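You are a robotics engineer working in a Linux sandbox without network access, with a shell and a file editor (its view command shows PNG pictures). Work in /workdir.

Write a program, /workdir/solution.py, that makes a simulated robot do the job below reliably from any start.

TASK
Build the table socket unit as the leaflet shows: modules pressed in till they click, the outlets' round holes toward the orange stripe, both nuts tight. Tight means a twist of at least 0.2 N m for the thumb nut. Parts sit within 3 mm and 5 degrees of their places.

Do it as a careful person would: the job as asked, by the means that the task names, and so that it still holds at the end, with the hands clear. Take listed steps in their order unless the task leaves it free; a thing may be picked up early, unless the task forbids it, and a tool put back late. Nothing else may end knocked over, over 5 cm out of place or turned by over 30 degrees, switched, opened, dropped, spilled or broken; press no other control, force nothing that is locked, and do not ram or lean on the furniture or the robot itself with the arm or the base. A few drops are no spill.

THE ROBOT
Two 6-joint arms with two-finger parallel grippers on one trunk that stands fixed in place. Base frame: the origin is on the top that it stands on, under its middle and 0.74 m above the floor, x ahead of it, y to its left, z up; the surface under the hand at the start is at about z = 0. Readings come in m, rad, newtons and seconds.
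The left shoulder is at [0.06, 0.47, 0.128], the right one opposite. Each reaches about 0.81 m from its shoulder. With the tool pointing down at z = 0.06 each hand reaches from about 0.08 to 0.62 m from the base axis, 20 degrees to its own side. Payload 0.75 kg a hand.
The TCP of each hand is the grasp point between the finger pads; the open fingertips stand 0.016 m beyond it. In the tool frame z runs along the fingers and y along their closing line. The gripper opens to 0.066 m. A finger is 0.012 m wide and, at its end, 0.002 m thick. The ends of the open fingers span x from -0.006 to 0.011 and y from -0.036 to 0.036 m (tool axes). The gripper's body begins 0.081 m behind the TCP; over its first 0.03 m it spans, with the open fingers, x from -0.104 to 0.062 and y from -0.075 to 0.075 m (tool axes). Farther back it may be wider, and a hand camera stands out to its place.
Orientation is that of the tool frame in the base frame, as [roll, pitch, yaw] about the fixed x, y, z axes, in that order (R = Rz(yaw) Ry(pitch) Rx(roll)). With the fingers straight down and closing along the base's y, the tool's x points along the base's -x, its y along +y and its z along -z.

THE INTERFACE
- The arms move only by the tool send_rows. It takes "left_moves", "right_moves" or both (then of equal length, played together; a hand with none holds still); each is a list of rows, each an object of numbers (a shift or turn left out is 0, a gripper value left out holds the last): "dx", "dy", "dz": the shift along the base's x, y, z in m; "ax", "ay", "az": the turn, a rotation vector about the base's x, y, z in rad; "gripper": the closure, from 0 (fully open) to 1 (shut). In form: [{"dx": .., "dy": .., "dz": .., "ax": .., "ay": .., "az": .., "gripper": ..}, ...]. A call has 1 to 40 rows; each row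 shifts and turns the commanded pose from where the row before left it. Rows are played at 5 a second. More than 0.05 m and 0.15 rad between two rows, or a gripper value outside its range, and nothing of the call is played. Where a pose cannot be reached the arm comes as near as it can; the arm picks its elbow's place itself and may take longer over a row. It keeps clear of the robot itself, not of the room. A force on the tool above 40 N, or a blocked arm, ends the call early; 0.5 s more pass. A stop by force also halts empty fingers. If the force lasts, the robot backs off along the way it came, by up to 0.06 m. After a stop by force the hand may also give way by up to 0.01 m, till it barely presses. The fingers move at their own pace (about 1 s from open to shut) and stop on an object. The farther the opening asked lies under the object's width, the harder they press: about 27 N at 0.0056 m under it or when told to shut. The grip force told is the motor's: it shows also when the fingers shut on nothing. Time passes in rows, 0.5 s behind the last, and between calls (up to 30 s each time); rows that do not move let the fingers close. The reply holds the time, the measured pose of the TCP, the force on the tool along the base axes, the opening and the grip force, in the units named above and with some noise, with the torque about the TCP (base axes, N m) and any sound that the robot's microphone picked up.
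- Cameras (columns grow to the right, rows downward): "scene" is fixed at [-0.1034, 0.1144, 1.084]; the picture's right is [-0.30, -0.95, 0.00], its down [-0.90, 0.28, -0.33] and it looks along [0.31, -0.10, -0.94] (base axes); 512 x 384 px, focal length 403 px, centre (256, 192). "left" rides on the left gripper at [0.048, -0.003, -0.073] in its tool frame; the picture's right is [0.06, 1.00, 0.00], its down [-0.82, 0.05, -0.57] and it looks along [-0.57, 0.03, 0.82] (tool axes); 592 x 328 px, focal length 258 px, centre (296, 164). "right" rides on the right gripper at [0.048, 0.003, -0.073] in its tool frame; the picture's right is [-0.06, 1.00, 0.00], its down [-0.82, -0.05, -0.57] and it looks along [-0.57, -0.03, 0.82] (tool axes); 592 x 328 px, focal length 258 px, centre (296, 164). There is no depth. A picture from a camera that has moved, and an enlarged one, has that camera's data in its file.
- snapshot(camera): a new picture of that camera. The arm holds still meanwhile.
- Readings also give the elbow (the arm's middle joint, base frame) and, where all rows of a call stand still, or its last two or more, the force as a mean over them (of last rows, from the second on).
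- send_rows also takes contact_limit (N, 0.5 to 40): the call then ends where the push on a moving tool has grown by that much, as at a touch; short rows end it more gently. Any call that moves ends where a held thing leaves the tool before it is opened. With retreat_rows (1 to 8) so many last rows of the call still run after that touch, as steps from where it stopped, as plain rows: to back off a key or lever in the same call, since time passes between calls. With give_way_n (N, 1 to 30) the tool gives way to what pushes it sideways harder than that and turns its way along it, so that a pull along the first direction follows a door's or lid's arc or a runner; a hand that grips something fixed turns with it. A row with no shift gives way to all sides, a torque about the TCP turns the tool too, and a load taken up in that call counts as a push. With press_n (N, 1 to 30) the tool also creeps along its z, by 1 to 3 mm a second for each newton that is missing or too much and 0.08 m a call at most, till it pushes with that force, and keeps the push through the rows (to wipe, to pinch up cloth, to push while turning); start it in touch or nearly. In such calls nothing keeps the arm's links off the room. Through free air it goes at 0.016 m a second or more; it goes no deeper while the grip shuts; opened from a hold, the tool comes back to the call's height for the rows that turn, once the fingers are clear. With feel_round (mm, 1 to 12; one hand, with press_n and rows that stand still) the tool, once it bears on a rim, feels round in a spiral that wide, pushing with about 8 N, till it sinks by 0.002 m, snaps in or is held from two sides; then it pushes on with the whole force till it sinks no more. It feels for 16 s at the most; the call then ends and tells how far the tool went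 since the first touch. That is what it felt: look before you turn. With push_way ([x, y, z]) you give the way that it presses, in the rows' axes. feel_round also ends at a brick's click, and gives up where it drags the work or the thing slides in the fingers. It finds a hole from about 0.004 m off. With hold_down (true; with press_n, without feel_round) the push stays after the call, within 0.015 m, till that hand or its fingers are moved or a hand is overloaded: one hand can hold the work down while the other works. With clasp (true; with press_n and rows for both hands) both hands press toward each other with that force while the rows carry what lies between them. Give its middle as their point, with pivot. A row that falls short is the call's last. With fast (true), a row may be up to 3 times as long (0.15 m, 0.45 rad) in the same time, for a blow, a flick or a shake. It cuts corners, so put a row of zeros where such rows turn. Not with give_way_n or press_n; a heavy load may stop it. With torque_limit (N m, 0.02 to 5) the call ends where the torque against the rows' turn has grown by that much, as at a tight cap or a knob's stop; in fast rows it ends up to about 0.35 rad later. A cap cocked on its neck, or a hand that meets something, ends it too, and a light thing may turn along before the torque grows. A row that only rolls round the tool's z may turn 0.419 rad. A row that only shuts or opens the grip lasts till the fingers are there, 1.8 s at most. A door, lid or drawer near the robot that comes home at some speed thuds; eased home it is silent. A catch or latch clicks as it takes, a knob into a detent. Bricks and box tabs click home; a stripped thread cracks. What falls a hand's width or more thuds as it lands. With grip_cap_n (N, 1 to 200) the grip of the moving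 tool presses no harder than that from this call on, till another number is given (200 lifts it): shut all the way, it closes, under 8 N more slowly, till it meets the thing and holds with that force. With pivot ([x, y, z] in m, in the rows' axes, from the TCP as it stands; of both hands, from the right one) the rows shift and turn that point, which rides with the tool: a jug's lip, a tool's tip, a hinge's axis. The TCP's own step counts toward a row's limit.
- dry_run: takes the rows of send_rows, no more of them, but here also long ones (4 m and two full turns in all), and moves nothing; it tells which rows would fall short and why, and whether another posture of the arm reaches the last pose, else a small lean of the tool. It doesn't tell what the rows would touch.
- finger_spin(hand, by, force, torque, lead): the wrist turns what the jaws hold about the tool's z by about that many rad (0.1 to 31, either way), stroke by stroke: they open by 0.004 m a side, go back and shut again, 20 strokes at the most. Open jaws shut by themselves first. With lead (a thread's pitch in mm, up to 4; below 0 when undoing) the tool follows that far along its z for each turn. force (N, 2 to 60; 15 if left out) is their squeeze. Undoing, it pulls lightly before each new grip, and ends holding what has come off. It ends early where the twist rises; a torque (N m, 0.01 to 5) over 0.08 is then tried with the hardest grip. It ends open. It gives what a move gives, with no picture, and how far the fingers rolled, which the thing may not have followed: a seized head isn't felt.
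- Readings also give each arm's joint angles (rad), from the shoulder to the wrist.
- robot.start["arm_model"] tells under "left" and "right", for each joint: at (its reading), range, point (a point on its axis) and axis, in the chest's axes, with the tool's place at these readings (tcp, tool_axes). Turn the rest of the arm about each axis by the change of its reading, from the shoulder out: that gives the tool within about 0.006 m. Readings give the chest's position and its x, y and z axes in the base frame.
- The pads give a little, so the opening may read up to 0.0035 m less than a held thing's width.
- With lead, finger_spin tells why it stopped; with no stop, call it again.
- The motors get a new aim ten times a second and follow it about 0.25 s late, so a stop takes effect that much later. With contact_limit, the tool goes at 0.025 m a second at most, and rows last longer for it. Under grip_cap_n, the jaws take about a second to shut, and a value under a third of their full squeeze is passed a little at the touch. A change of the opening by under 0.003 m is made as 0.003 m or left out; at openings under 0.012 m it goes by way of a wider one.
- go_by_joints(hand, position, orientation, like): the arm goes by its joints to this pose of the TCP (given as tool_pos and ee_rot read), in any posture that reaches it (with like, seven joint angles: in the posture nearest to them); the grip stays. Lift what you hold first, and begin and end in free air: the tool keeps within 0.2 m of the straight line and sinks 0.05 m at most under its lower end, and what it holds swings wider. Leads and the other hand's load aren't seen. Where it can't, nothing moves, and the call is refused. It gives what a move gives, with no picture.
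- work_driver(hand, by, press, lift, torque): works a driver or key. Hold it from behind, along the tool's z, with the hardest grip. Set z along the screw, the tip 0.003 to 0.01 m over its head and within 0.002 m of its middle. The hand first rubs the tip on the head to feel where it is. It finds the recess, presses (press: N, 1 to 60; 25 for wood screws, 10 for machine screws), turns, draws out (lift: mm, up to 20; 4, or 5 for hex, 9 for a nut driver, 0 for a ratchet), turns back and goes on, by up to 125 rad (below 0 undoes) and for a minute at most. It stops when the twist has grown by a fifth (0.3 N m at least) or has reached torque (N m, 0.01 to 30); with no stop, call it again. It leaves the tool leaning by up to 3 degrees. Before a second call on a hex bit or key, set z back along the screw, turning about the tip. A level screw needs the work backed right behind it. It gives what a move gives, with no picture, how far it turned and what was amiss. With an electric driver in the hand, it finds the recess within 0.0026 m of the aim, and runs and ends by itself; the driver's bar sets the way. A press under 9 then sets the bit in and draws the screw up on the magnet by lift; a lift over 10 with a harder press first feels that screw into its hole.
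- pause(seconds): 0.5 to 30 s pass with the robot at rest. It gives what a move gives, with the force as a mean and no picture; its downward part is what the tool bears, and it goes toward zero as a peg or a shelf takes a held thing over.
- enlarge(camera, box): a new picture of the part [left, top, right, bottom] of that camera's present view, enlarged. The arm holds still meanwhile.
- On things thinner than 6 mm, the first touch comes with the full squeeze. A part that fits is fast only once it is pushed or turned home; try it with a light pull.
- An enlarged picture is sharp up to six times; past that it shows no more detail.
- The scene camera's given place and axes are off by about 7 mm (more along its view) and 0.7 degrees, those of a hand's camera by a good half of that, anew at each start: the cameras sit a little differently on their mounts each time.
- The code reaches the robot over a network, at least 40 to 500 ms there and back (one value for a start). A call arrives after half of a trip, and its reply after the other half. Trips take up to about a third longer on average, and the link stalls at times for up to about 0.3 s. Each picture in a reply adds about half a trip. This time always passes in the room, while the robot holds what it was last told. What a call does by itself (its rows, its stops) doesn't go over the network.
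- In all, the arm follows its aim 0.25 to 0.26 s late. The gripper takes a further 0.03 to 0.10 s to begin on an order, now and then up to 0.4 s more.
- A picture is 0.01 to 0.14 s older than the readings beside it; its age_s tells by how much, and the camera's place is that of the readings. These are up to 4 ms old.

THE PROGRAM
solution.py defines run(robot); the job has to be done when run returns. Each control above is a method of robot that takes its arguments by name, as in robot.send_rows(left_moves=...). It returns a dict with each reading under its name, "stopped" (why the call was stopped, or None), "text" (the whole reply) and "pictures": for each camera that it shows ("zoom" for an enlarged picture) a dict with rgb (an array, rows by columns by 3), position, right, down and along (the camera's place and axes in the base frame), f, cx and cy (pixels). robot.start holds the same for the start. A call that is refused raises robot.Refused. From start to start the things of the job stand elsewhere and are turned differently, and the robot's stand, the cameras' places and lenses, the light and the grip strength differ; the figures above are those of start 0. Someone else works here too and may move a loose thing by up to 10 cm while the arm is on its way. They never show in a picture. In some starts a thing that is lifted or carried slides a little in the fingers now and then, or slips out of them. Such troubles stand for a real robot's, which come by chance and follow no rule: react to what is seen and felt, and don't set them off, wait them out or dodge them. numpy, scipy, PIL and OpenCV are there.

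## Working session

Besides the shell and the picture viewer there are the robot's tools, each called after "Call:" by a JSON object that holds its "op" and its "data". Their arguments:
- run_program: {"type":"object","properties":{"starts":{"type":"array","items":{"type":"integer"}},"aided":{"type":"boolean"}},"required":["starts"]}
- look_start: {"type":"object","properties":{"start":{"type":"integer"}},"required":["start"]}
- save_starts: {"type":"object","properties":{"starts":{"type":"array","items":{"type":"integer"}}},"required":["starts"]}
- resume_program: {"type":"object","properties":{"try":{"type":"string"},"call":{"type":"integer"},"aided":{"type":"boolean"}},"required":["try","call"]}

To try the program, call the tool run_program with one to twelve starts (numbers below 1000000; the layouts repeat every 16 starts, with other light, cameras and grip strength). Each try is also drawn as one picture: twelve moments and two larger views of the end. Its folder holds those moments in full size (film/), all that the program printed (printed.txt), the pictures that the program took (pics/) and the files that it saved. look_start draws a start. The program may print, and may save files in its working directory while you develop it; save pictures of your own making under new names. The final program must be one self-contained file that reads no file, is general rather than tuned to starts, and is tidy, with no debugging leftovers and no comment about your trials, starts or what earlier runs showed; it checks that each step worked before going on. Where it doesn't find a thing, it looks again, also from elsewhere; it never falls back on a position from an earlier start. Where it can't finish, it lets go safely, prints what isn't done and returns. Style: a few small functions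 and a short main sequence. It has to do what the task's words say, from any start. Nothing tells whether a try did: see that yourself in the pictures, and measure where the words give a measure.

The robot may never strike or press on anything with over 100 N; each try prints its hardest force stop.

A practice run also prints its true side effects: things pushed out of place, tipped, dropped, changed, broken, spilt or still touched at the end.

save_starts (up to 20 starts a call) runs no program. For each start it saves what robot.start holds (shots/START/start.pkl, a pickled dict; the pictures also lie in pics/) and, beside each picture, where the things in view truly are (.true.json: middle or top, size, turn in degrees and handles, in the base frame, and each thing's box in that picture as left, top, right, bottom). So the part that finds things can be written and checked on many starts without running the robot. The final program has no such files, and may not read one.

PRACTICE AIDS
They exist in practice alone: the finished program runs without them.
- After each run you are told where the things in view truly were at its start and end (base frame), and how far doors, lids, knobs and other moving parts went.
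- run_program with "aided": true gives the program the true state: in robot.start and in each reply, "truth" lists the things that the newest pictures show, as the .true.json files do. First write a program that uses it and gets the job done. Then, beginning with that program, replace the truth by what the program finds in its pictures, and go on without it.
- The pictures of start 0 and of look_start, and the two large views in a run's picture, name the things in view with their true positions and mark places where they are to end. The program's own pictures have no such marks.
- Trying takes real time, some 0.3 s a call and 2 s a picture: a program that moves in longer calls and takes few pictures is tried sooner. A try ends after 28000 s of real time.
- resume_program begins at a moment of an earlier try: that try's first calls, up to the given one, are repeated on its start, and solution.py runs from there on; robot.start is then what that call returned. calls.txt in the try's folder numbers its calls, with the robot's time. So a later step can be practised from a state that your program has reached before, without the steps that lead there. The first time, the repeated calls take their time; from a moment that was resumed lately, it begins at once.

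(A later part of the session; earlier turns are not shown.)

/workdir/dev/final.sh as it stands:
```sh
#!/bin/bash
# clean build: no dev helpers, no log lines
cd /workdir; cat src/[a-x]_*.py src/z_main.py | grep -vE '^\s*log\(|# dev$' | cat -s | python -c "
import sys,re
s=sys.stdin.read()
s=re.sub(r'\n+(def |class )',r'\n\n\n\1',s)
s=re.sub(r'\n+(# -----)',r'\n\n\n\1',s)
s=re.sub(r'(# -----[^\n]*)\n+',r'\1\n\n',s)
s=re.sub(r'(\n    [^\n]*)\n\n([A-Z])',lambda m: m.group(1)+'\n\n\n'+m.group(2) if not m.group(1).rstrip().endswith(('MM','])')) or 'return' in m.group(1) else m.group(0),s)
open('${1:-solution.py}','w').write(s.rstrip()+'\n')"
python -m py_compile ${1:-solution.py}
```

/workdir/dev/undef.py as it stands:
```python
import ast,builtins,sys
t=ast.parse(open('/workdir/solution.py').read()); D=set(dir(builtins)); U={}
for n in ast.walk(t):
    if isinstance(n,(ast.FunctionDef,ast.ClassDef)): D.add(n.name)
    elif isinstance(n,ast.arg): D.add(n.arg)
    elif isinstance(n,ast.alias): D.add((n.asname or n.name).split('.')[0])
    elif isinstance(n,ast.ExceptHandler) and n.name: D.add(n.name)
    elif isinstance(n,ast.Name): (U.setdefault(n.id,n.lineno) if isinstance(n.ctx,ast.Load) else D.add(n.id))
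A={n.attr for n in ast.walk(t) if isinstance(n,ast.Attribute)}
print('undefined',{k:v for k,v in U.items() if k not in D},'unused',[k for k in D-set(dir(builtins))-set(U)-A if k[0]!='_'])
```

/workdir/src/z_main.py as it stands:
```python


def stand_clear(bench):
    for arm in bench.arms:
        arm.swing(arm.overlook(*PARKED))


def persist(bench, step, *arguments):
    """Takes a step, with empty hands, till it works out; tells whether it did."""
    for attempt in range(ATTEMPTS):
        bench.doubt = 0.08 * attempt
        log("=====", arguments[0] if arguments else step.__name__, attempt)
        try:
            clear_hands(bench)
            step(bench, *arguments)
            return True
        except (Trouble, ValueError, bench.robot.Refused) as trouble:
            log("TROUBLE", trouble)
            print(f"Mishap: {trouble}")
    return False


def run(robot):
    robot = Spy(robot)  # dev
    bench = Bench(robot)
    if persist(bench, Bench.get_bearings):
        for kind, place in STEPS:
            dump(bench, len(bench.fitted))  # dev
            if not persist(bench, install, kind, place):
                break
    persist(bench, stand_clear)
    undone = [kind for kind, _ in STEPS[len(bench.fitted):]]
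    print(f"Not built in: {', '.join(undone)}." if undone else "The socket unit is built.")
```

```bash
cd /workdir && bash dev/final.sh && awk 'length>120' solution.py; python dev/undef.py; wc -l solution.py; sed -n 1,345p solution.py
```

```text
undefined {} unused ['run']
1246 solution.py
"""Builds the table socket unit: eight modules, the face plate and two thumb nuts.

Poses are 4 x 4 matrices in the base frame. A part's own frame lies in the middle of its top,
with z up. Every part is measured with the hand cameras right before it is taken or put in.
"""
from functools import cached_property
from itertools import chain, cycle, product
from operator import itemgetter

import cv2
import numpy as np
from numpy import pi, radians
from numpy.linalg import inv, norm
from scipy.optimize import least_squares
from scipy.spatial.transform import Rotation

MM = 1e-3
RANDOM = np.random.default_rng(0)


class Trouble(Exception):
    """A step did not work out."""


# ---------------------------------------------------------------- poses

def shift(x=0.0, y=0.0, z=0.0):
    return pose_of([x, y, z, 0, 0, 0])


def turn(x=0.0, y=0.0, z=0.0):
    return pose_of([0, 0, 0, x, y, z])


def pose_of(vector):
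    """Pose, or stack of poses, from a shift and a rotation vector."""
    rows = np.array(vector, float).reshape(-1, 6)
    poses = np.tile(np.eye(4), (len(rows), 1, 1))
    poses[:, :3, :3], poses[:, :3, 3] = Rotation.from_rotvec(rows[:, 3:]).as_matrix(), rows[:, :3]
    return poses.reshape(np.shape(vector)[:-1] + (4, 4))


def vector_of(pose):
    return np.r_[pose[:3, 3], Rotation.from_matrix(pose[:3, :3]).as_rotvec()]


def step_between(start, end):
    """Shift and turn, in base axes, that lead from one pose to another."""
    return np.r_[end[:3, 3] - start[:3, 3], vector_of(end @ inv(start))[3:]]


def apply(pose, points):
    return points @ np.swapaxes(pose[..., :3, :3], -1, -2) + pose[..., None, :3, 3]


def spread(mm, degrees, pose=np.eye(4)):
    """Uncertainty along and about the axes of a frame, for something with this pose in that frame."""
    return (np.array([np.ones(3) * mm * MM, np.ones(3) * radians(degrees)]) @ abs(pose[:3, :3])).ravel()


def distance(pose, other):
    return norm((pose - other)[:3, 3])


def tilt_of(pose):
    return np.arccos(np.clip(pose[2, 2], -1, 1))


DOWN = turn(y=pi)


# ---------------------------------------------------------------- the kit, in mm

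BAYS = [(52 * (column - 1.5), 52 * (0.5 - row)) for row in range(2) for column in range(4)]
LEAFLET = ["charger", "video", "network", "audio", "fuse", "outlet", "outlet", "outlet"]
STUDS = [-122, 122]
PITCH, THREAD_PITCH = 52 * MM, 1.25
MODULE_TOP, PLATE_TOP, NUT_TOP = 12, 9, 27        # heights over the housing's top
EITHER, LIGHT, DARK = 0, 1, -1                    # an outline's inside against its outside


def outline(corners, inside=EITHER, step=4, closed=True):
    """Samples along a polygon: point, tangent (lighter side to its left), whether that counts, and a 1."""
    corners, rows = np.array(corners, float), []
    for a, b in list(zip(corners, np.roll(corners, -1, 0)))[:None if closed else -1]:
        count = max(1, round(norm(b - a) / step))
        tangent = (b - a) / norm(b - a) * (inside or 1)
        rows += [[*(a + (b - a) * (k + 0.5) / count) * MM, *tangent, abs(inside), 1] for k in range(count)]
    return np.array(rows)


def silhouette(samples):
    """Marks samples as showing only where nothing of their own thing lies behind them."""
    return np.c_[samples[:, :7], np.full(len(samples), np.inf)]


def rectangle(x, y, z, length, width, inside=EITHER, step=4):
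    signs = [(-1, -1), (1, -1), (1, 1), (-1, 1)]
    return outline([(x + i * length / 2, y + j * width / 2, z) for i, j in signs], inside, step)


def circle(x, y, z, diameter, inside=EITHER, count=12, lobes=0.0):
    angles = np.arange(count) * 2 * pi / count
    radii = diameter / 2 / np.cos(pi / count) + lobes * np.cos(12 * angles)
    return outline([(x + r * np.cos(a), y + r * np.sin(a), z) for r, a in zip(radii, angles)], inside, 99)


def block(x, y, top, length, width, height):
    """A solid that hides what is behind it, as the map of the cube from -1 to 1 onto it."""
    return shift(x * MM, y * MM, (top - height / 2) * MM) @ np.diag([*np.r_[length, width, height] * MM / 2, 1])


def ribs(height):
    """The solids round the eight bays or windows."""
    return ([block(0, y, -0.3, 280, 13.4 if y else 6, height) for y in (-55.7, 0, 55.7)]
            + [block(x, 0, -0.3, 39 if abs(x) > 100 else 6, 125, height) for x in (-120.5, -52, 0, 52, 120.5)])


class Shape:
    """The edges that a thing shows and the solids that it is made of."""

    def __init__(self, edges=(), solids=()):
        self.edges, self.solids = np.vstack([np.zeros((0, 8)), *edges]), list(solids)

    def at(self, pose):
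        edges = np.c_[apply(pose, self.edges[:, :3]), self.edges[:, 3:6] @ pose[:3, :3].T, self.edges[:, 6:]]
        return Shape([edges], [pose @ solid for solid in self.solids])

    def __add__(self, other):
        return Shape([self.edges, other.edges], self.solids + other.solids)


MARKS = {
    "charger": Shape(rectangle(0, y, 0, 13.7, 5.65, DARK, 3) for y in (-8, 8)),
    "video": Shape([rectangle(0, 0, 0, 19.6, 6.1, DARK, 2)]),
    "network": Shape(rectangle(0, y, 0, 12.8, 10.4, DARK, 3) for y in (-9.2, 9.2)),
    "audio": Shape([circle(0, 0, 0, 13.7, LIGHT, 16), circle(0, 0, 0, 6.4, DARK)]),
    "fuse": Shape([circle(0, 0, 0, 20.7, DARK, 24)]),
    "outlet": Shape([rectangle(x, 6.4, 0, 3.9, 11, DARK, 3) for x in (-6.4, 6.4)] + [circle(0, -9.2, 0, 8.6, DARK)]),
}
CUBE = Shape([rectangle(0, 0, -1.1, 45, 45), silhouette(rectangle(0, 0, -33, 45, 45, step=6)),
              rectangle(0, 0, -36, 41.6, 41.6, step=6)]
             + [outline([(x, y, -2), (x, y, -33)], step=6, closed=False) for x, y in product((-22.1, 22.1), repeat=2)],
             [block(0, 0, -1.2, 44, 44, 31.7), block(0, 0, -32, 41, 41, 3.8)])
HOUSING = Shape([rectangle(0, 0, 0, 280, 125, DARK, 7), rectangle(0, -56, 0, 200, 8, LIGHT, 7)]
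                + [rectangle(x, y, 0, 46, 46, DARK, 7) for x, y in BAYS]
                + [rectangle(x + side, y, -25.6, 4, 12, LIGHT) for x, y in BAYS for side in (-9, 9)], ribs(31))
PLATE = Shape([rectangle(0, 0, 0, 280, 125, step=7), rectangle(0, 0, 19, 100, 4, step=7)]
              + [rectangle(x, y, 0, 46.5, 46.5, step=7) for x, y in BAYS] + [circle(x, 0, 0, 8.7) for x in STUDS],
              [block(0, 0, 18.7, 99.6, 3.6, 19), *ribs(6.7)])
NUT = Shape([silhouette(circle(0, 0, z, 26.4, DARK, 72, lobes=0.42)) for z in (-2.2, -16.5)]
            + [silhouette(outline([(x, y, -3), (x, y, -16)], step=2, closed=False))
               for x, y in 13.6 * np.c_[np.cos(np.arange(12) * pi / 6), np.sin(np.arange(12) * pi / 6)]]
            + [circle(0, 0, 0, 23.6, count=24), silhouette(circle(0, 0, -18, 24, count=24))],
            [turn(z=a) @ block(0, 0, *size) for a in np.arange(6) * pi / 6
             for size in ((-2.4, 25, 6.7, 13.9), (-0.2, 22.3, 6, 17.6))])
MODULES = list(MARKS)
SHAPES = {**{kind: CUBE + MARKS[kind] + MARKS[kind] for kind in MODULES}, "nut": NUT, "plate": PLATE}
OUTLINES = {kind: Shape([silhouette(shape.edges)], shape.solids)
            for kind, shape in {**dict.fromkeys(MODULES, CUBE), "nut": NUT}.items()}
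SYMMETRY = {"outlet": 1, "charger": 2, "video": 2, "network": 2, "fuse": 4, "audio": 4, "plate": 2, "nut": 12}
HEIGHT = {**dict.fromkeys(MODULES, 36 * MM), "nut": 18 * MM, "plate": 7 * MM}
WIDTH = {**dict.fromkeys(MODULES, 45 * MM), "nut": 27 * MM, "plate": 4 * MM}


def fingertips(opening):
    """The edges of the two fingers that the hand's camera sees, in the tool frame."""
    edges = []
    for side in (-1, 1):
        y = opening / MM / 2
        corners = [(14.9, y + 7.75, -9), (8.4, y + 1.5, 16), (8.4, y, 16), (-1.8, y, 16), (-12.2, y + 2.75, -9)]
        edges.append(outline(np.array(corners) * [1, side, 1], LIGHT * side, 1.5, closed=False))
    return Shape(edges)


# ---------------------------------------------------------------- seeing

DIRECTIONS = 16
FINGER_RIM = np.array([(-42, 10, -80), (-3, -0.8, 17), (9, -0.8, 17), (9, 2.5, 17), (22.5, 14, -30), (22.5, 90, -30),
                       (-42, 120, -80)]) * MM


class View:
    """A picture of a hand's camera, with its pose and the part that the fingers leave free."""

    def __init__(self, picture, camera, tool, opening):
        self.rgb, self.camera, self.tool = picture["rgb"], camera, tool
        self.focal, self.centre = picture["f"], np.array([picture["cx"], picture["cy"]]) - 0.5
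        self.size = np.array(self.rgb.shape[1::-1])
        self.smooth = cv2.GaussianBlur(self.rgb.astype(np.float32), (0, 0), 0.8)
        self.free = np.zeros(self.rgb.shape[:2], np.uint8)
        self.free[3:-3, 3:-3] = 1
        for side in (-1, 1) if opening is not None else ():
            rim = self.pixels(apply(tool, (FINGER_RIM + [0, opening / 2, 0]) * [1, side, 1]))
            cv2.fillPoly(self.free, [rim.astype(np.int32)], 0)

    @cached_property
    def distances(self):
        """Distance to the nearest edge for each direction: with its light side, then regardless."""
        image = np.sqrt(cv2.GaussianBlur(self.smooth, (0, 0), 0.7) + 4)
        slopes = [cv2.Sobel(image, cv2.CV_32F, *order) for order in ((1, 0), (0, 1))]
        channel = np.hypot(*slopes).argmax(2)[..., None]
        dx, dy = (np.take_along_axis(slope, channel, 2)[..., 0] for slope in slopes)
        edge = cv2.Canny((dx * 100).astype(np.int16), (dy * 100).astype(np.int16), 50, 90, L2gradient=True) > 0
        direction = np.arctan2(dy, dx) / (2 * pi) * DIRECTIONS
        near = [edge & (abs((direction - k + DIRECTIONS / 2) % DIRECTIONS - DIRECTIONS / 2) < 1)
                for k in range(DIRECTIONS)]
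        maps = np.array([cv2.distanceTransform(np.uint8(~found), cv2.DIST_L2, 3) for found in near])
        return np.concatenate([maps, np.minimum(maps, np.roll(maps, DIRECTIONS // 2, 0))])

    def pixels(self, points):
        local = apply(inv(self.camera), points)
        return local[..., :2] / np.maximum(local[..., 2:], MM) * self.focal + self.centre

    def index(self, pixels):
        column, row = np.moveaxis(np.clip(pixels + 0.5, 0, self.size - 1).astype(int), -1, 0)
        return row, column

    def project(self, poses, edges):
        """Pixels of edge samples, and their normals toward the lighter side."""
        local = inv(self.camera) @ poses
        points = apply(local, edges[:, :3])
        tangents = edges[:, 3:6] @ np.swapaxes(local[..., :3, :3], -1, -2)
        flat = points[..., :2] / np.maximum(points[..., 2:], MM)
        along = tangents[..., :2] - flat * tangents[..., 2:]
        return flat * self.focal + self.centre, along[..., ::-1] * [1, -1]

    def visible(self, pose, shape, solids=()):
        """The edge samples that neither the fingers, nor the thing itself, nor other solids hide."""
        points = apply(pose, shape.edges[:, :3])
        seen = self.free[self.index(self.pixels(points))] > 0
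        own = [(pose @ solid, shape.edges[:, 7]) for solid in shape.solids]
        for solid, depth in own + [(other, 1) for other in solids]:
            eye = apply(inv(solid), self.camera[None, :3, 3])
            rays = apply(inv(solid), points) - eye + 1e-12
            low, high = np.sort([(-1 - eye) / rays, (1 - eye) / rays], 0)
            seen &= low.max(1) > np.minimum(high.min(1), depth)
        edges = shape.edges[seen]
        edges[:, 3:6] *= np.sign((inv(pose) @ self.camera)[2, 3] - edges[:, 2:3])
        return edges

    def mismatch(self, poses, edges, reach):
        """For each pose, how far the edges lie from like ones in the picture, from 0 to 1."""
        pixels, normals = self.project(poses, edges)
        direction = np.round(np.arctan2(normals[..., 1], normals[..., 0]) / (2 * pi) * DIRECTIONS).astype(int)
        where = self.index(pixels)
        away = self.distances[(direction % DIRECTIONS + DIRECTIONS * (edges[:, 6] == EITHER), *where)]
        return (np.where(self.free[where], np.minimum(away / reach, 1), 0.7).sum(-1) + 1) / (len(edges) + 1)

    def match(self, pose, edges, reach):
        """The picture's edge next to each sample: its pixel, its normal and whether there is one."""
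        pixels, normals = self.project(pose, edges)
        normals /= norm(normals, axis=1, keepdims=True) + 1e-12
        offsets = np.arange(-reach - 1, reach + 1.1, 0.25)
        line = np.float32(pixels[:, None] + offsets[:, None] * normals[:, None])
        colours = cv2.remap(self.smooth, line[..., 0], line[..., 1], cv2.INTER_LINEAR, borderMode=cv2.BORDER_REPLICATE)
        slope, offsets = colours[:, 4:] - colours[:, :-4], offsets[2:-2]
        rising = slope.max(2) + slope.min(2) >= 0
        strength = norm(slope, axis=2) * (rising | (edges[:, 6:7] == EITHER))
        best = (strength * np.exp(-0.5 * (offsets / reach) ** 2)).argmax(1)
        weight = np.exp(-0.5 * (offsets - offsets[best, None]) ** 2) * strength ** 4 + 1e-9
        offset = (weight * offsets).sum(1) / weight.sum(1)
        found = (strength[np.arange(len(best)), best] > 4) & (abs(offsets[best]) < reach)
        return pixels + offset[:, None] * normals, normals, found


def search(view, shape, guess, sigma, solids=(), rounds=12, count=300):
    """Cross-entropy search for the pose, near a guess, at which a shape's edges meet the picture's."""
    mean, covariance = np.zeros(6), np.diag(sigma ** 2)
    scale = view.focal / norm(guess[:3, 3] - view.camera[:3, 3])
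    for reach in np.geomspace(np.clip(2 * scale * sigma[:3].max(), 4, 16), 2.5, rounds):
        edges = view.visible(guess @ pose_of(mean), shape, solids)
        if len(edges) < 8:
            break
        tries = RANDOM.multivariate_normal(mean, covariance, count)
        tries[0] = mean
        cost = view.mismatch(guess @ pose_of(tries), edges[::1 + len(edges) // 250], reach)
        best = tries[np.argsort(cost + 0.002 * ((tries / sigma) ** 2).sum(1))[:count // 10]]
        moved, mean = best.mean(0) - mean, best.mean(0)
        covariance = 1.2 * np.cov(best.T) + 0.15 * np.outer(moved, moved) + 0.1 * covariance
    return guess @ pose_of(mean)


def refine(view, shape, pose, guess, sigma, solids=()):
    """Fits a pose to a fraction of a pixel. Its score is about the share of the edges that were found."""
    offset, score = vector_of(inv(guess) @ pose) / sigma, 0.0
    for reach in (4, 3, 2, 2):
        edges = view.visible(pose, shape, solids)
        if len(edges) < 8:
            return pose, 0.0
        pixels, normals, found = view.match(pose, edges, reach)

        def misses(x):
            miss = ((view.project(guess @ pose_of(x * sigma), edges)[0] - pixels) * normals).sum(1)[found]
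            return np.r_[np.sign(miss) * np.sqrt(np.log1p((5 * miss / reach) ** 2)), x]

        result = least_squares(misses, offset, max_nfev=20)
        offset, score = result.x, (abs(result.fun[:-6]) < 1.4).sum() / (len(edges) + min(len(shape.edges) / 20, 30))
        pose = guess @ pose_of(offset * sigma)
    return pose, score


def fit(view, shape, guess, sigma, solids=()):
    return refine(view, shape, search(view, shape, guess, sigma, solids), guess, sigma, solids)


def best_fit(view, shape, guesses, sigma, solids=()):
    return max((fit(view, shape, guess, sigma, solids) for guess in guesses), key=itemgetter(1))


def fit_grid(view, shape, guess, solids=()):
    """Fits the housing or the plate, and makes sure that it is not a bay off."""
    sigma = spread(10, 4)
    pose, _ = fit(view, shape, guess, sigma, solids)
    others = [pose @ shift(x, y) for x, y in product((0, -PITCH, PITCH), repeat=2) if x or y]
    others.sort(key=lambda other: view.mismatch(other, view.visible(other, shape, solids), 3))
    fits = [refine(view, shape, other, other, sigma, solids) for other in [pose] + others[:3]]
    return max(fits, key=lambda found: found[1] + 0.04 * (found is fits[0]))


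def orange(view, pose):
    """How orange the picture is where a housing in this pose has its stripe."""
    where = view.index(view.pixels(apply(pose, np.linspace((-95, -56, 0), (95, -56, 0), 40) * MM)))
    red, _, blue = view.smooth[where].T
    return max(0, np.sort((red - blue) * view.free[where])[-12:].mean())


def scan(view, shape, height, tilt=0.0):
    """Poses of a large flat shape anywhere in the work area, the likeliest first."""
    edges = shape.edges[abs(shape.edges[:, 2]) < MM][::3]
    grid = np.mgrid[0.1:0.53:0.012, -0.24:0.25:0.012, height:1:1, 0:1, 0:1, 0:2 * pi:0.12].reshape(6, -1).T
    reach = 0.01 * view.focal / apply(inv(view.camera), grid[:, :3])[:, 2:].clip(0.1)
    parts = np.array_split(np.arange(len(grid)), 40)
    cost = np.concatenate([view.mismatch(pose_of(grid[part]) @ turn(x=tilt), edges, reach[part]) for part in parts])
    for _ in range(8):
        best = grid[cost.argmin()]
        cost[norm((grid - best) / [0.04, 0.04, 1, 1, 1, 0.3], axis=1) < 1] = 1
        yield pose_of(best) @ turn(x=tilt)


# ---------------------------------------------------------------- moving

JOINT_LOW = np.array([-2.9, -1.5, 0.3, -2.9, 0.3, -2.9])
JOINT_HIGH = np.array([2.9, 1.35, 2.8, 2.9, 2.1, 2.9])
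ELBOW_CRANK = 0.196                                       # the upper arm's angle to the line shoulder - elbow
```

```bash
cd /workdir && cat src/e_calib.py src/f_parts.py | grep -v "log("
```

```text
# ---------------------------------------------------------------- calibrating

def calibrate(sightings, housing):
    """Finds the joints' zeros and the cameras' aim from views of the housing.

    A sighting is an arm, its joint readings and the housing's pose in the frame of its camera.
    Gives the housing's pose and whether the sightings agree on it.
    """
    arms = list(dict.fromkeys(arm for arm, _, _ in sightings))
    sigma = np.r_[radians([1, 1.5, 1.5, 3, 3, 3]), spread(0.3, 0.4)]

    def unpack(x):
        return {arm: (own[:6], FINGERTIPS @ pose_of(own[6:]) @ inv(FINGERTIPS) @ arm.rough_mount)
                for arm, own in zip(arms, x[6:].reshape(-1, 12) * sigma)}

    def misses(x):
        models, pose = unpack(x), housing @ pose_of(x[:6] * spread(10, 3))
        errors = [vector_of(inv(pose) @ arm.forward(q + models[arm][0]) @ models[arm][1] @ seen) / spread(0.7, 0.25)
                  for arm, q, seen in sightings]
        return np.r_[np.arcsinh(np.ravel(errors)), x[6:]]

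    result = least_squares(misses, np.zeros(6 + 12 * len(arms)))
    for arm, model in unpack(result.x).items():
        arm.zero, arm.mount = model
    return housing @ pose_of(result.x[:6] * spread(10, 3)), abs(result.fun).max() < 3



# ---------------------------------------------------------------- finding the small parts

HUES = {"fuse": (356, 19), "video": (57, 19), "network": (152, 38), "charger": (217, 19), "audio": (254, 29)}
TOP_HEIGHT = {**dict.fromkeys(MODULES, 0.045), "nut": 0.027}
FACES = pose_of(np.c_[np.zeros((24, 3)), Rotation.create_group("O").as_rotvec()])     # the ways to lay a cube down
TILTS = [turn()] + [turn(0.4 * np.cos(a), 0.4 * np.sin(a)) for a in np.arange(6) * pi / 3]
LIES = [turn(), turn(y=pi), turn(y=pi / 2), turn(y=pi / 2) @ turn(z=pi / 4)]          # the last: wedged in a bay
MAP_X, MAP_Y = np.mgrid[0.04:0.57:0.002, -0.56:0.56:0.002]


def disc(radius):
    return cv2.getStructuringElement(cv2.MORPH_ELLIPSE, (2 * radius + 1,) * 2)


def coloured(rgb, kind):
    """Which pixels have the hue of a kind of module, or are as grey as an outlet or a nut."""
    hue, saturation, value = cv2.split(cv2.cvtColor(rgb, cv2.COLOR_RGB2HSV))
    if kind not in HUES:
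        return saturation < (0.6 if kind == "nut" else 0.35)
    return (abs((hue - HUES[kind][0] + 180) % 360 - 180) < HUES[kind][1]) & (saturation > 0.37) & (value > 50)


def spots(view, kind):
    """Places in a view that look like a kind of part, the likeliest first."""
    points = np.dstack([MAP_X, MAP_Y, np.full_like(MAP_X, TOP_HEIGHT[kind] - 0.006)])
    pixels = np.float32(view.pixels(points))
    free = view.free[view.index(pixels)] > 0
    top_view = cv2.remap(view.smooth, pixels[..., 0], pixels[..., 1], cv2.INTER_LINEAR)
    right, light, value = free & coloured(top_view, kind), top_view.min(2) * free, top_view.max(2) * free
    if kind == "nut":
        dark = value < 0.5 * cv2.morphologyEx(value, cv2.MORPH_CLOSE, disc(13))
        likeness = cv2.blur(np.float32(right & dark), (11, 11))
    elif kind == "outlet":
        holes = free & (light < 0.65 * cv2.morphologyEx(light, cv2.MORPH_CLOSE, disc(4)))
        stands_out = light > 1.1 * cv2.morphologyEx(np.where(free, light, 255), cv2.MORPH_OPEN, disc(18))
        white = cv2.blur(np.float32(right & (light > 0.7 * np.percentile(light[free], 80))), (17, 17))
        likeness = white * cv2.blur(np.float32(6 * holes + 0.5 * stands_out), (15, 15)).clip(0, 1)
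    else:
        likeness = cv2.blur(np.float32(right), (21, 21))
    likeness = cv2.GaussianBlur(likeness, (0, 0), 3)
    peaks = (likeness == cv2.dilate(likeness, disc(12))) & (likeness > 0.25)
    return [np.r_[point[:2], TOP_HEIGHT[kind]] for point in points[peaks][np.argsort(-likeness[peaks])]]


def about_middle(kind, turns):
    return shift(z=-HEIGHT[kind] / 2) @ turns @ shift(z=HEIGHT[kind] / 2)


def middle_of(kind, pose):
    return (pose @ shift(z=-HEIGHT[kind] / 2))[:3, 3]


def upright(pose):
    return pose[2, 2] > 0.7


def half_height(kind, pose):
    """From a part's middle down to its lowest point."""
    return (HEIGHT[kind] * abs(pose[2, 2]) + WIDTH[kind] * norm(pose[2, :2], 2 if kind == "nut" else 1)) / 2


def ring_colours(view, pose, diameter):
    """The colours, in one column, on a circle round a pose's origin."""
    where = view.index(view.pixels(apply(pose, circle(0, 0, 0, diameter / MM, count=24)[:, :3])))
    return view.smooth[where][(view.free[where] > 0) | (view.free[where].sum() == 0), None]


def colour_fits(view, kind, pose):
    """Whether a part in this pose has its colour: an outlet is the lightest thing around, a nut the darkest."""
    top = shift(*middle_of(kind, pose)) @ shift(z=HEIGHT[kind] / 2)
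    inside, outside = (ring_colours(view, top, share * WIDTH[kind]) for share in (0.7, 1.6))
    if kind == "nut":
        return np.median(inside.max(2)) < 0.7 * np.median(outside.max(2))
    white = inside.min(2) > 0.7 * np.percentile(outside.min(2), 90)
    return (coloured(inside, kind) & (white | (kind != "outlet"))).mean() > 0.5


def shape_for(view, kind, pose):
    """What to look for: a part that turns its top away is known by its outline alone."""
    eye = (inv(pose) @ view.camera)[:3, 3]
    top_shows = kind == "plate" or eye[2] > (0.3 if upright(pose) else 0.5) * norm(eye)
    return SHAPES[kind] if top_shows else OUTLINES[kind]


def evidence(view, kind, pose, solids=()):
    """How clearly a module's marks, or the hole under a nut, show where this pose has them; little if hidden."""
    if kind == "nut":
        underside = pose @ shift(z=-HEIGHT[kind])
        hole, rim = (np.median(ring_colours(view, underside, mm * MM)) for mm in (4, 17))
        return 1 - (hole + 2) / (rim + 2) if (inv(underside) @ view.camera)[2, 3] < 0 else 0.25
    edges = view.visible(pose, Shape([MARKS[kind].edges], CUBE.solids), solids)
    return 1 - view.mismatch(pose, edges, 3) if len(edges) > 8 else 0.3


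def right_way(view, kind, pose, solids=()):
    """Of the poses with the same outline, the one with the best evidence; with its score."""
    variants = pose @ about_middle(kind, FACES[abs(FACES[:, 2, 2]) > 0.5])
    fits = [refine(view, shape_for(view, kind, guess), guess, guess, spread(3, 1), solids) for guess in variants]
    return max(fits, key=lambda found: evidence(view, kind, found[0], solids) + found[1] / 2)


def fit_lying(view, kind, guesses, solids=()):
    """The best fit from some guesses. A part is likelier to lie flat than to lean, and likeliest upright."""
    def lean(pose):
        return np.arccos(min(1, abs(pose[2, :3]).max()))

    def rarity(pose):
        fallen = 0.08 * (kind != "nut") + 0.5 * min(lean(pose), 0.1 + abs(pose[2, 2]))
        return (0.4 if kind == "nut" else 0.15) * lean(pose) if upright(pose) else fallen

    fits = [fit(view, shape_for(view, kind, guess), guess,
                spread(4, 7 if lean(guess) > 0.1 else [1.2, 1.2, 7], guess), solids) for guess in guesses]
    return right_way(view, kind, max(fits, key=lambda found: found[1] - rarity(found[0]))[0], solids)


def fit_part(view, kind, point, solids=(), fallen=False):
    """The pose and score of a module or nut near a point. A fallen one may lie on any face, and higher up."""
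    def best_placing(lie):
        poses = shifts @ lie
        edges = view.visible(poses[len(grid) // 2], shape_for(view, kind, poses[0]))
        cost = view.mismatch(poses, edges[::1 + len(edges) // 80], 0.004 * view.focal / norm(ray))
        return cost.min(), poses[cost.argmin()]

    ray = view.camera[:3, 3] - point
    grid = np.mgrid[-0.012:0.013:0.003, -0.012:0.013:0.003, 0:1].reshape(3, -1).T
    points = np.vstack([point + grid + ray * rise / ray[2] for rise in ((0, 0.017, 0.035, 0.05) if fallen else (0,))])
    shifts, guesses = pose_of(np.c_[points, np.zeros_like(points)]), []
    for tilt, lie in product(TILTS, LIES if fallen else LIES[:1]):
        yaws = np.arange(0, 2 * pi / (SYMMETRY[kind] if abs(lie[2, 2]) > 0.5 else 1), pi / 14)
        placings = [best_placing(tilt @ turn(z=yaw) @ about_middle(kind, lie)) for yaw in yaws]
        cost, pose = min(placings, key=itemgetter(0))
        guesses.append((cost + 0.2 * tilt_of(tilt), pose))
    guesses.sort(key=itemgetter(0))
    return fit_lying(view, kind, [pose for _, pose in guesses[:14]], solids)
```

```bash
cd /workdir && cat src/i_job.py; cat dev/final.sh
```

```text
# ---------------------------------------------------------------- building the unit

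# In mm over a part's place: where it is measured on its way down, the rest of that way, and where it counts as in.
DESCENT = {**dict.fromkeys(MODULES, ((60, 38), (29, 20), 14)),
           "plate": ((48, 32, 24), (19, 12, 4, -1), 4), "nut": ((48, 23), (15, 11, 7), 12)}
STEPS = ([(kind, shift(x * MM, y * MM, MODULE_TOP * MM)) for kind, (x, y) in zip(LEAFLET, BAYS)]
         + [("plate", shift(z=PLATE_TOP * MM))] + [("nut", shift(x * MM, 0, NUT_TOP * MM)) for x in STUDS])
ATTEMPTS = 10
TIGHT, FIRM = 0.23, 0.29        # N m at the wrist: what is asked for with the joint's friction, and what is aimed at


def is_in(kind, offset):
    """Whether a part with this offset from its place is in its bay or on its studs."""
    angle = tilt_of(offset) / 1.5 if kind == "nut" else norm(vector_of(offset)[3:])
    return (norm(offset[:2, 3]) < 3 * MM and -3.5 < offset[2, 3] / MM < DESCENT[kind][2]
            and angle < (0.04 if kind == "plate" else 0.13))


def load_offset(bench, arm, place):
    """Measures the load and the housing in one picture; None if the housing is not where it was."""
    view = check_load(arm, bench.unit.at(bench.housing).solids)
    kind, held = arm.load
    if bench.housing_in(view, SHAPES[kind].at(view.tool @ held).solids):
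        log("   at", show(inv(bench.housing @ place) @ view.tool @ held))
        return inv(bench.housing @ place) @ view.tool @ held


def lower(bench, arm, place):
    """Brings the load down into its place; tells whether it went in."""
    def over(height):
        return bench.housing @ place @ shift(z=height * MM) @ inv(arm.load[1])

    kind = arm.load[0]
    looks, rest, _ = DESCENT[kind]
    bench.move(arm, over(looks[0]))
    for height in (*looks[1:], rest[0]):
        if load_offset(bench, arm, place) is None:
            bench.find_housing(arm)
            return False
        if placing_cost(bench, arm, kind, place, inv(arm.load[1])) > 3:
            raise Trouble(f"the {kind} has to be taken anew")
        arm.line(over(height), speed=0.03)
    for height in rest[1:]:
        arm.line(over(height), speed=0.03)
    if kind != "plate":
        arm.feel_in(-bench.housing[:3, 2], *((6, 3) if kind == "nut" else (9, 4)))
    offset = load_offset(bench, arm, place)
    return offset is not None and is_in(kind, offset)


def bring_in(bench, kind, place):
    """Gets a part into its place, by way of the board if it has to be turned or regrasped; gives the arm."""
    for _ in range(8):
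        pose = bench.find_plate() if kind == "plate" else bench.find(kind, bench.housing @ place)
        if kind == "nut" and distance(pose, bench.housing @ place) < 0.03 and inspect(bench, kind, place):
            raise Trouble("the nut is on its stud already")
        arm, grasp, margin, direct = plan_grasp(bench, kind, pose, place)
        log(arm.side, show(inv(DOWN) @ grasp), margin, direct, show(pose))
        take(bench, arm, kind, pose, grasp, margin)
        for _ in range(3 * direct):
            same = min(places_for(kind, place), key=lambda p: placing_cost(bench, arm, kind, p, inv(arm.load[1])))
            if lower(bench, arm, same):
                return arm
        set_down(bench, arm, (bench.housing @ place)[:3, 3])
    raise Trouble(f"the {kind} does not go in")


def withdraw(bench, arm, margin):
    """Lets go and lifts the hand off the unit."""
    arm.let_go(margin)
    arm.line(shift(*bench.housing[:3, 2] * 0.032) @ arm.pose, speed=0.05)
    arm.grip(FULL_OPENING)


def inspect(bench, kind, place):
    """Looks at a place from close by. If its part is in, gives the arm, its grasp and the height over the seat."""
    def cost(option):
        arm, grasp = option
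        way = abs(arm.inverse(bench.housing @ place @ grasp) - arm.q).max()
        return placing_cost(bench, arm, kind, place, grasp) + 0.08 * way + RANDOM.random() * bench.doubt

    for _ in range(3):
        target = bench.housing @ place
        arm, grasp = min(product(bench.arms, grasps(kind, target)), key=cost)
        view = bench.view_from(arm, target @ shift(z=0.039) @ grasp)
        if bench.housing_in(view, SHAPES[kind].at(target).solids):
            target, sigma = bench.housing @ place, spread([1, 1, 3], [1.5, 1.5, 10 if kind == "nut" else 1.5])
            pose, score = best_fit(view, SHAPES[kind], [target @ shift(z=z) for z in (0, 0, 0.004, 0.008)], sigma,
                                   bench.unit.at(bench.housing).solids)
            offset = inv(target) @ pose
            log("   seat", show(offset), round(score, 2))
            return (arm, grasp, offset[2, 3]) if score > FAIR + 0.08 and is_in(kind, offset) else None
        bench.find_housing(arm)
    return None


def confirm(bench, kind, place):
    seen = inspect(bench, kind, place)
    if not seen:
        raise Trouble(f"the {kind} does not sit in its place")
    return seen


def press_home(bench, kind, place):
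    """Presses a module with the shut fingertips till it clicks."""
    arm, _, height = confirm(bench, kind, place)
    for force in (21, 26, 31):
        top = bench.housing @ place
        goal = shift(*(top - arm.pose @ FINGERTIPS)[:3, 3]) @ arm.pose
        arm.grip(0)
        arm.line(shift(*top[:3, 2] * 0.016) @ goal, speed=0.05)
        clicked = "snap" in arm.push(goal, -force * top[:3, 2])
        arm.line(shift(*top[:3, 2] * 0.03) @ goal)
        arm.grip(FULL_OPENING)
        arm, _, height = confirm(bench, kind, place)
        if clicked and height < 4.5 * MM:
            return
    if height > 3 * MM:
        raise Trouble(f"the {kind} did not click")


def tighten(bench, kind, place):
    """Spins a nut down its stud till it is on the plate and bears the twist."""
    stalled = False
    for _ in range(8):
        arm, grasp, height = confirm(bench, kind, place)
        tool = bench.housing @ place @ shift(z=max(0, height)) @ grasp
        arm.grip(WIDTH[kind] + 0.008)
        arm.line(tool @ shift(z=-0.02))
        arm.line(tool, speed=0.04)
        tight = height < 2.5 * MM and arm.twist(FIRM) >= (TIGHT if stalled else FIRM)
        if not tight:
            stalled = arm.spin(np.clip(2 * pi * height / (THREAD_PITCH * MM), 0, 22) + 9, FIRM)
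        withdraw(bench, arm, 0.008)
        if tight:
            return confirm(bench, kind, place)
    raise Trouble("the nut does not come tight")


def install(bench, kind, place):
    """Builds in one part. After a mishap it may be in its place already."""
    if not (bench.doubt and inspect(bench, kind, place)):
        arm = bring_in(bench, kind, place)
        if kind == "nut":
            arm.spin(20, FIRM)
        withdraw(bench, arm, 0.0045 if kind in MODULES else 0.01)
    {"plate": confirm, "nut": tighten}.get(kind, press_home)(bench, kind, place)
    bench.note_built_in(kind, place)
#!/bin/bash
# clean build: no dev helpers, no log lines
cd /workdir; cat src/[a-x]_*.py src/z_main.py | grep -vE '^\s*log\(|# dev$' | cat -s | python -c "
import sys,re
s=sys.stdin.read()
s=re.sub(r'\n+(def |class )',r'\n\n\n\1',s)
s=re.sub(r'\n+(# -----)',r'\n\n\n\1',s)
s=re.sub(r'(# -----[^\n]*)\n+',r'\1\n\n',s)
s=re.sub(r'(\n    [^\n]*)\n\n([A-Z])',lambda m: m.group(1)+'\n\n\n'+m.group(2) if not m.group(1).rstrip().endswith(('MM','])')) or 'return' in m.group(1) else m.group(0),s)
open('${1:-solution.py}','w').write(s.rstrip()+'\n')"
python -m py_compile ${1:-solution.py}
```

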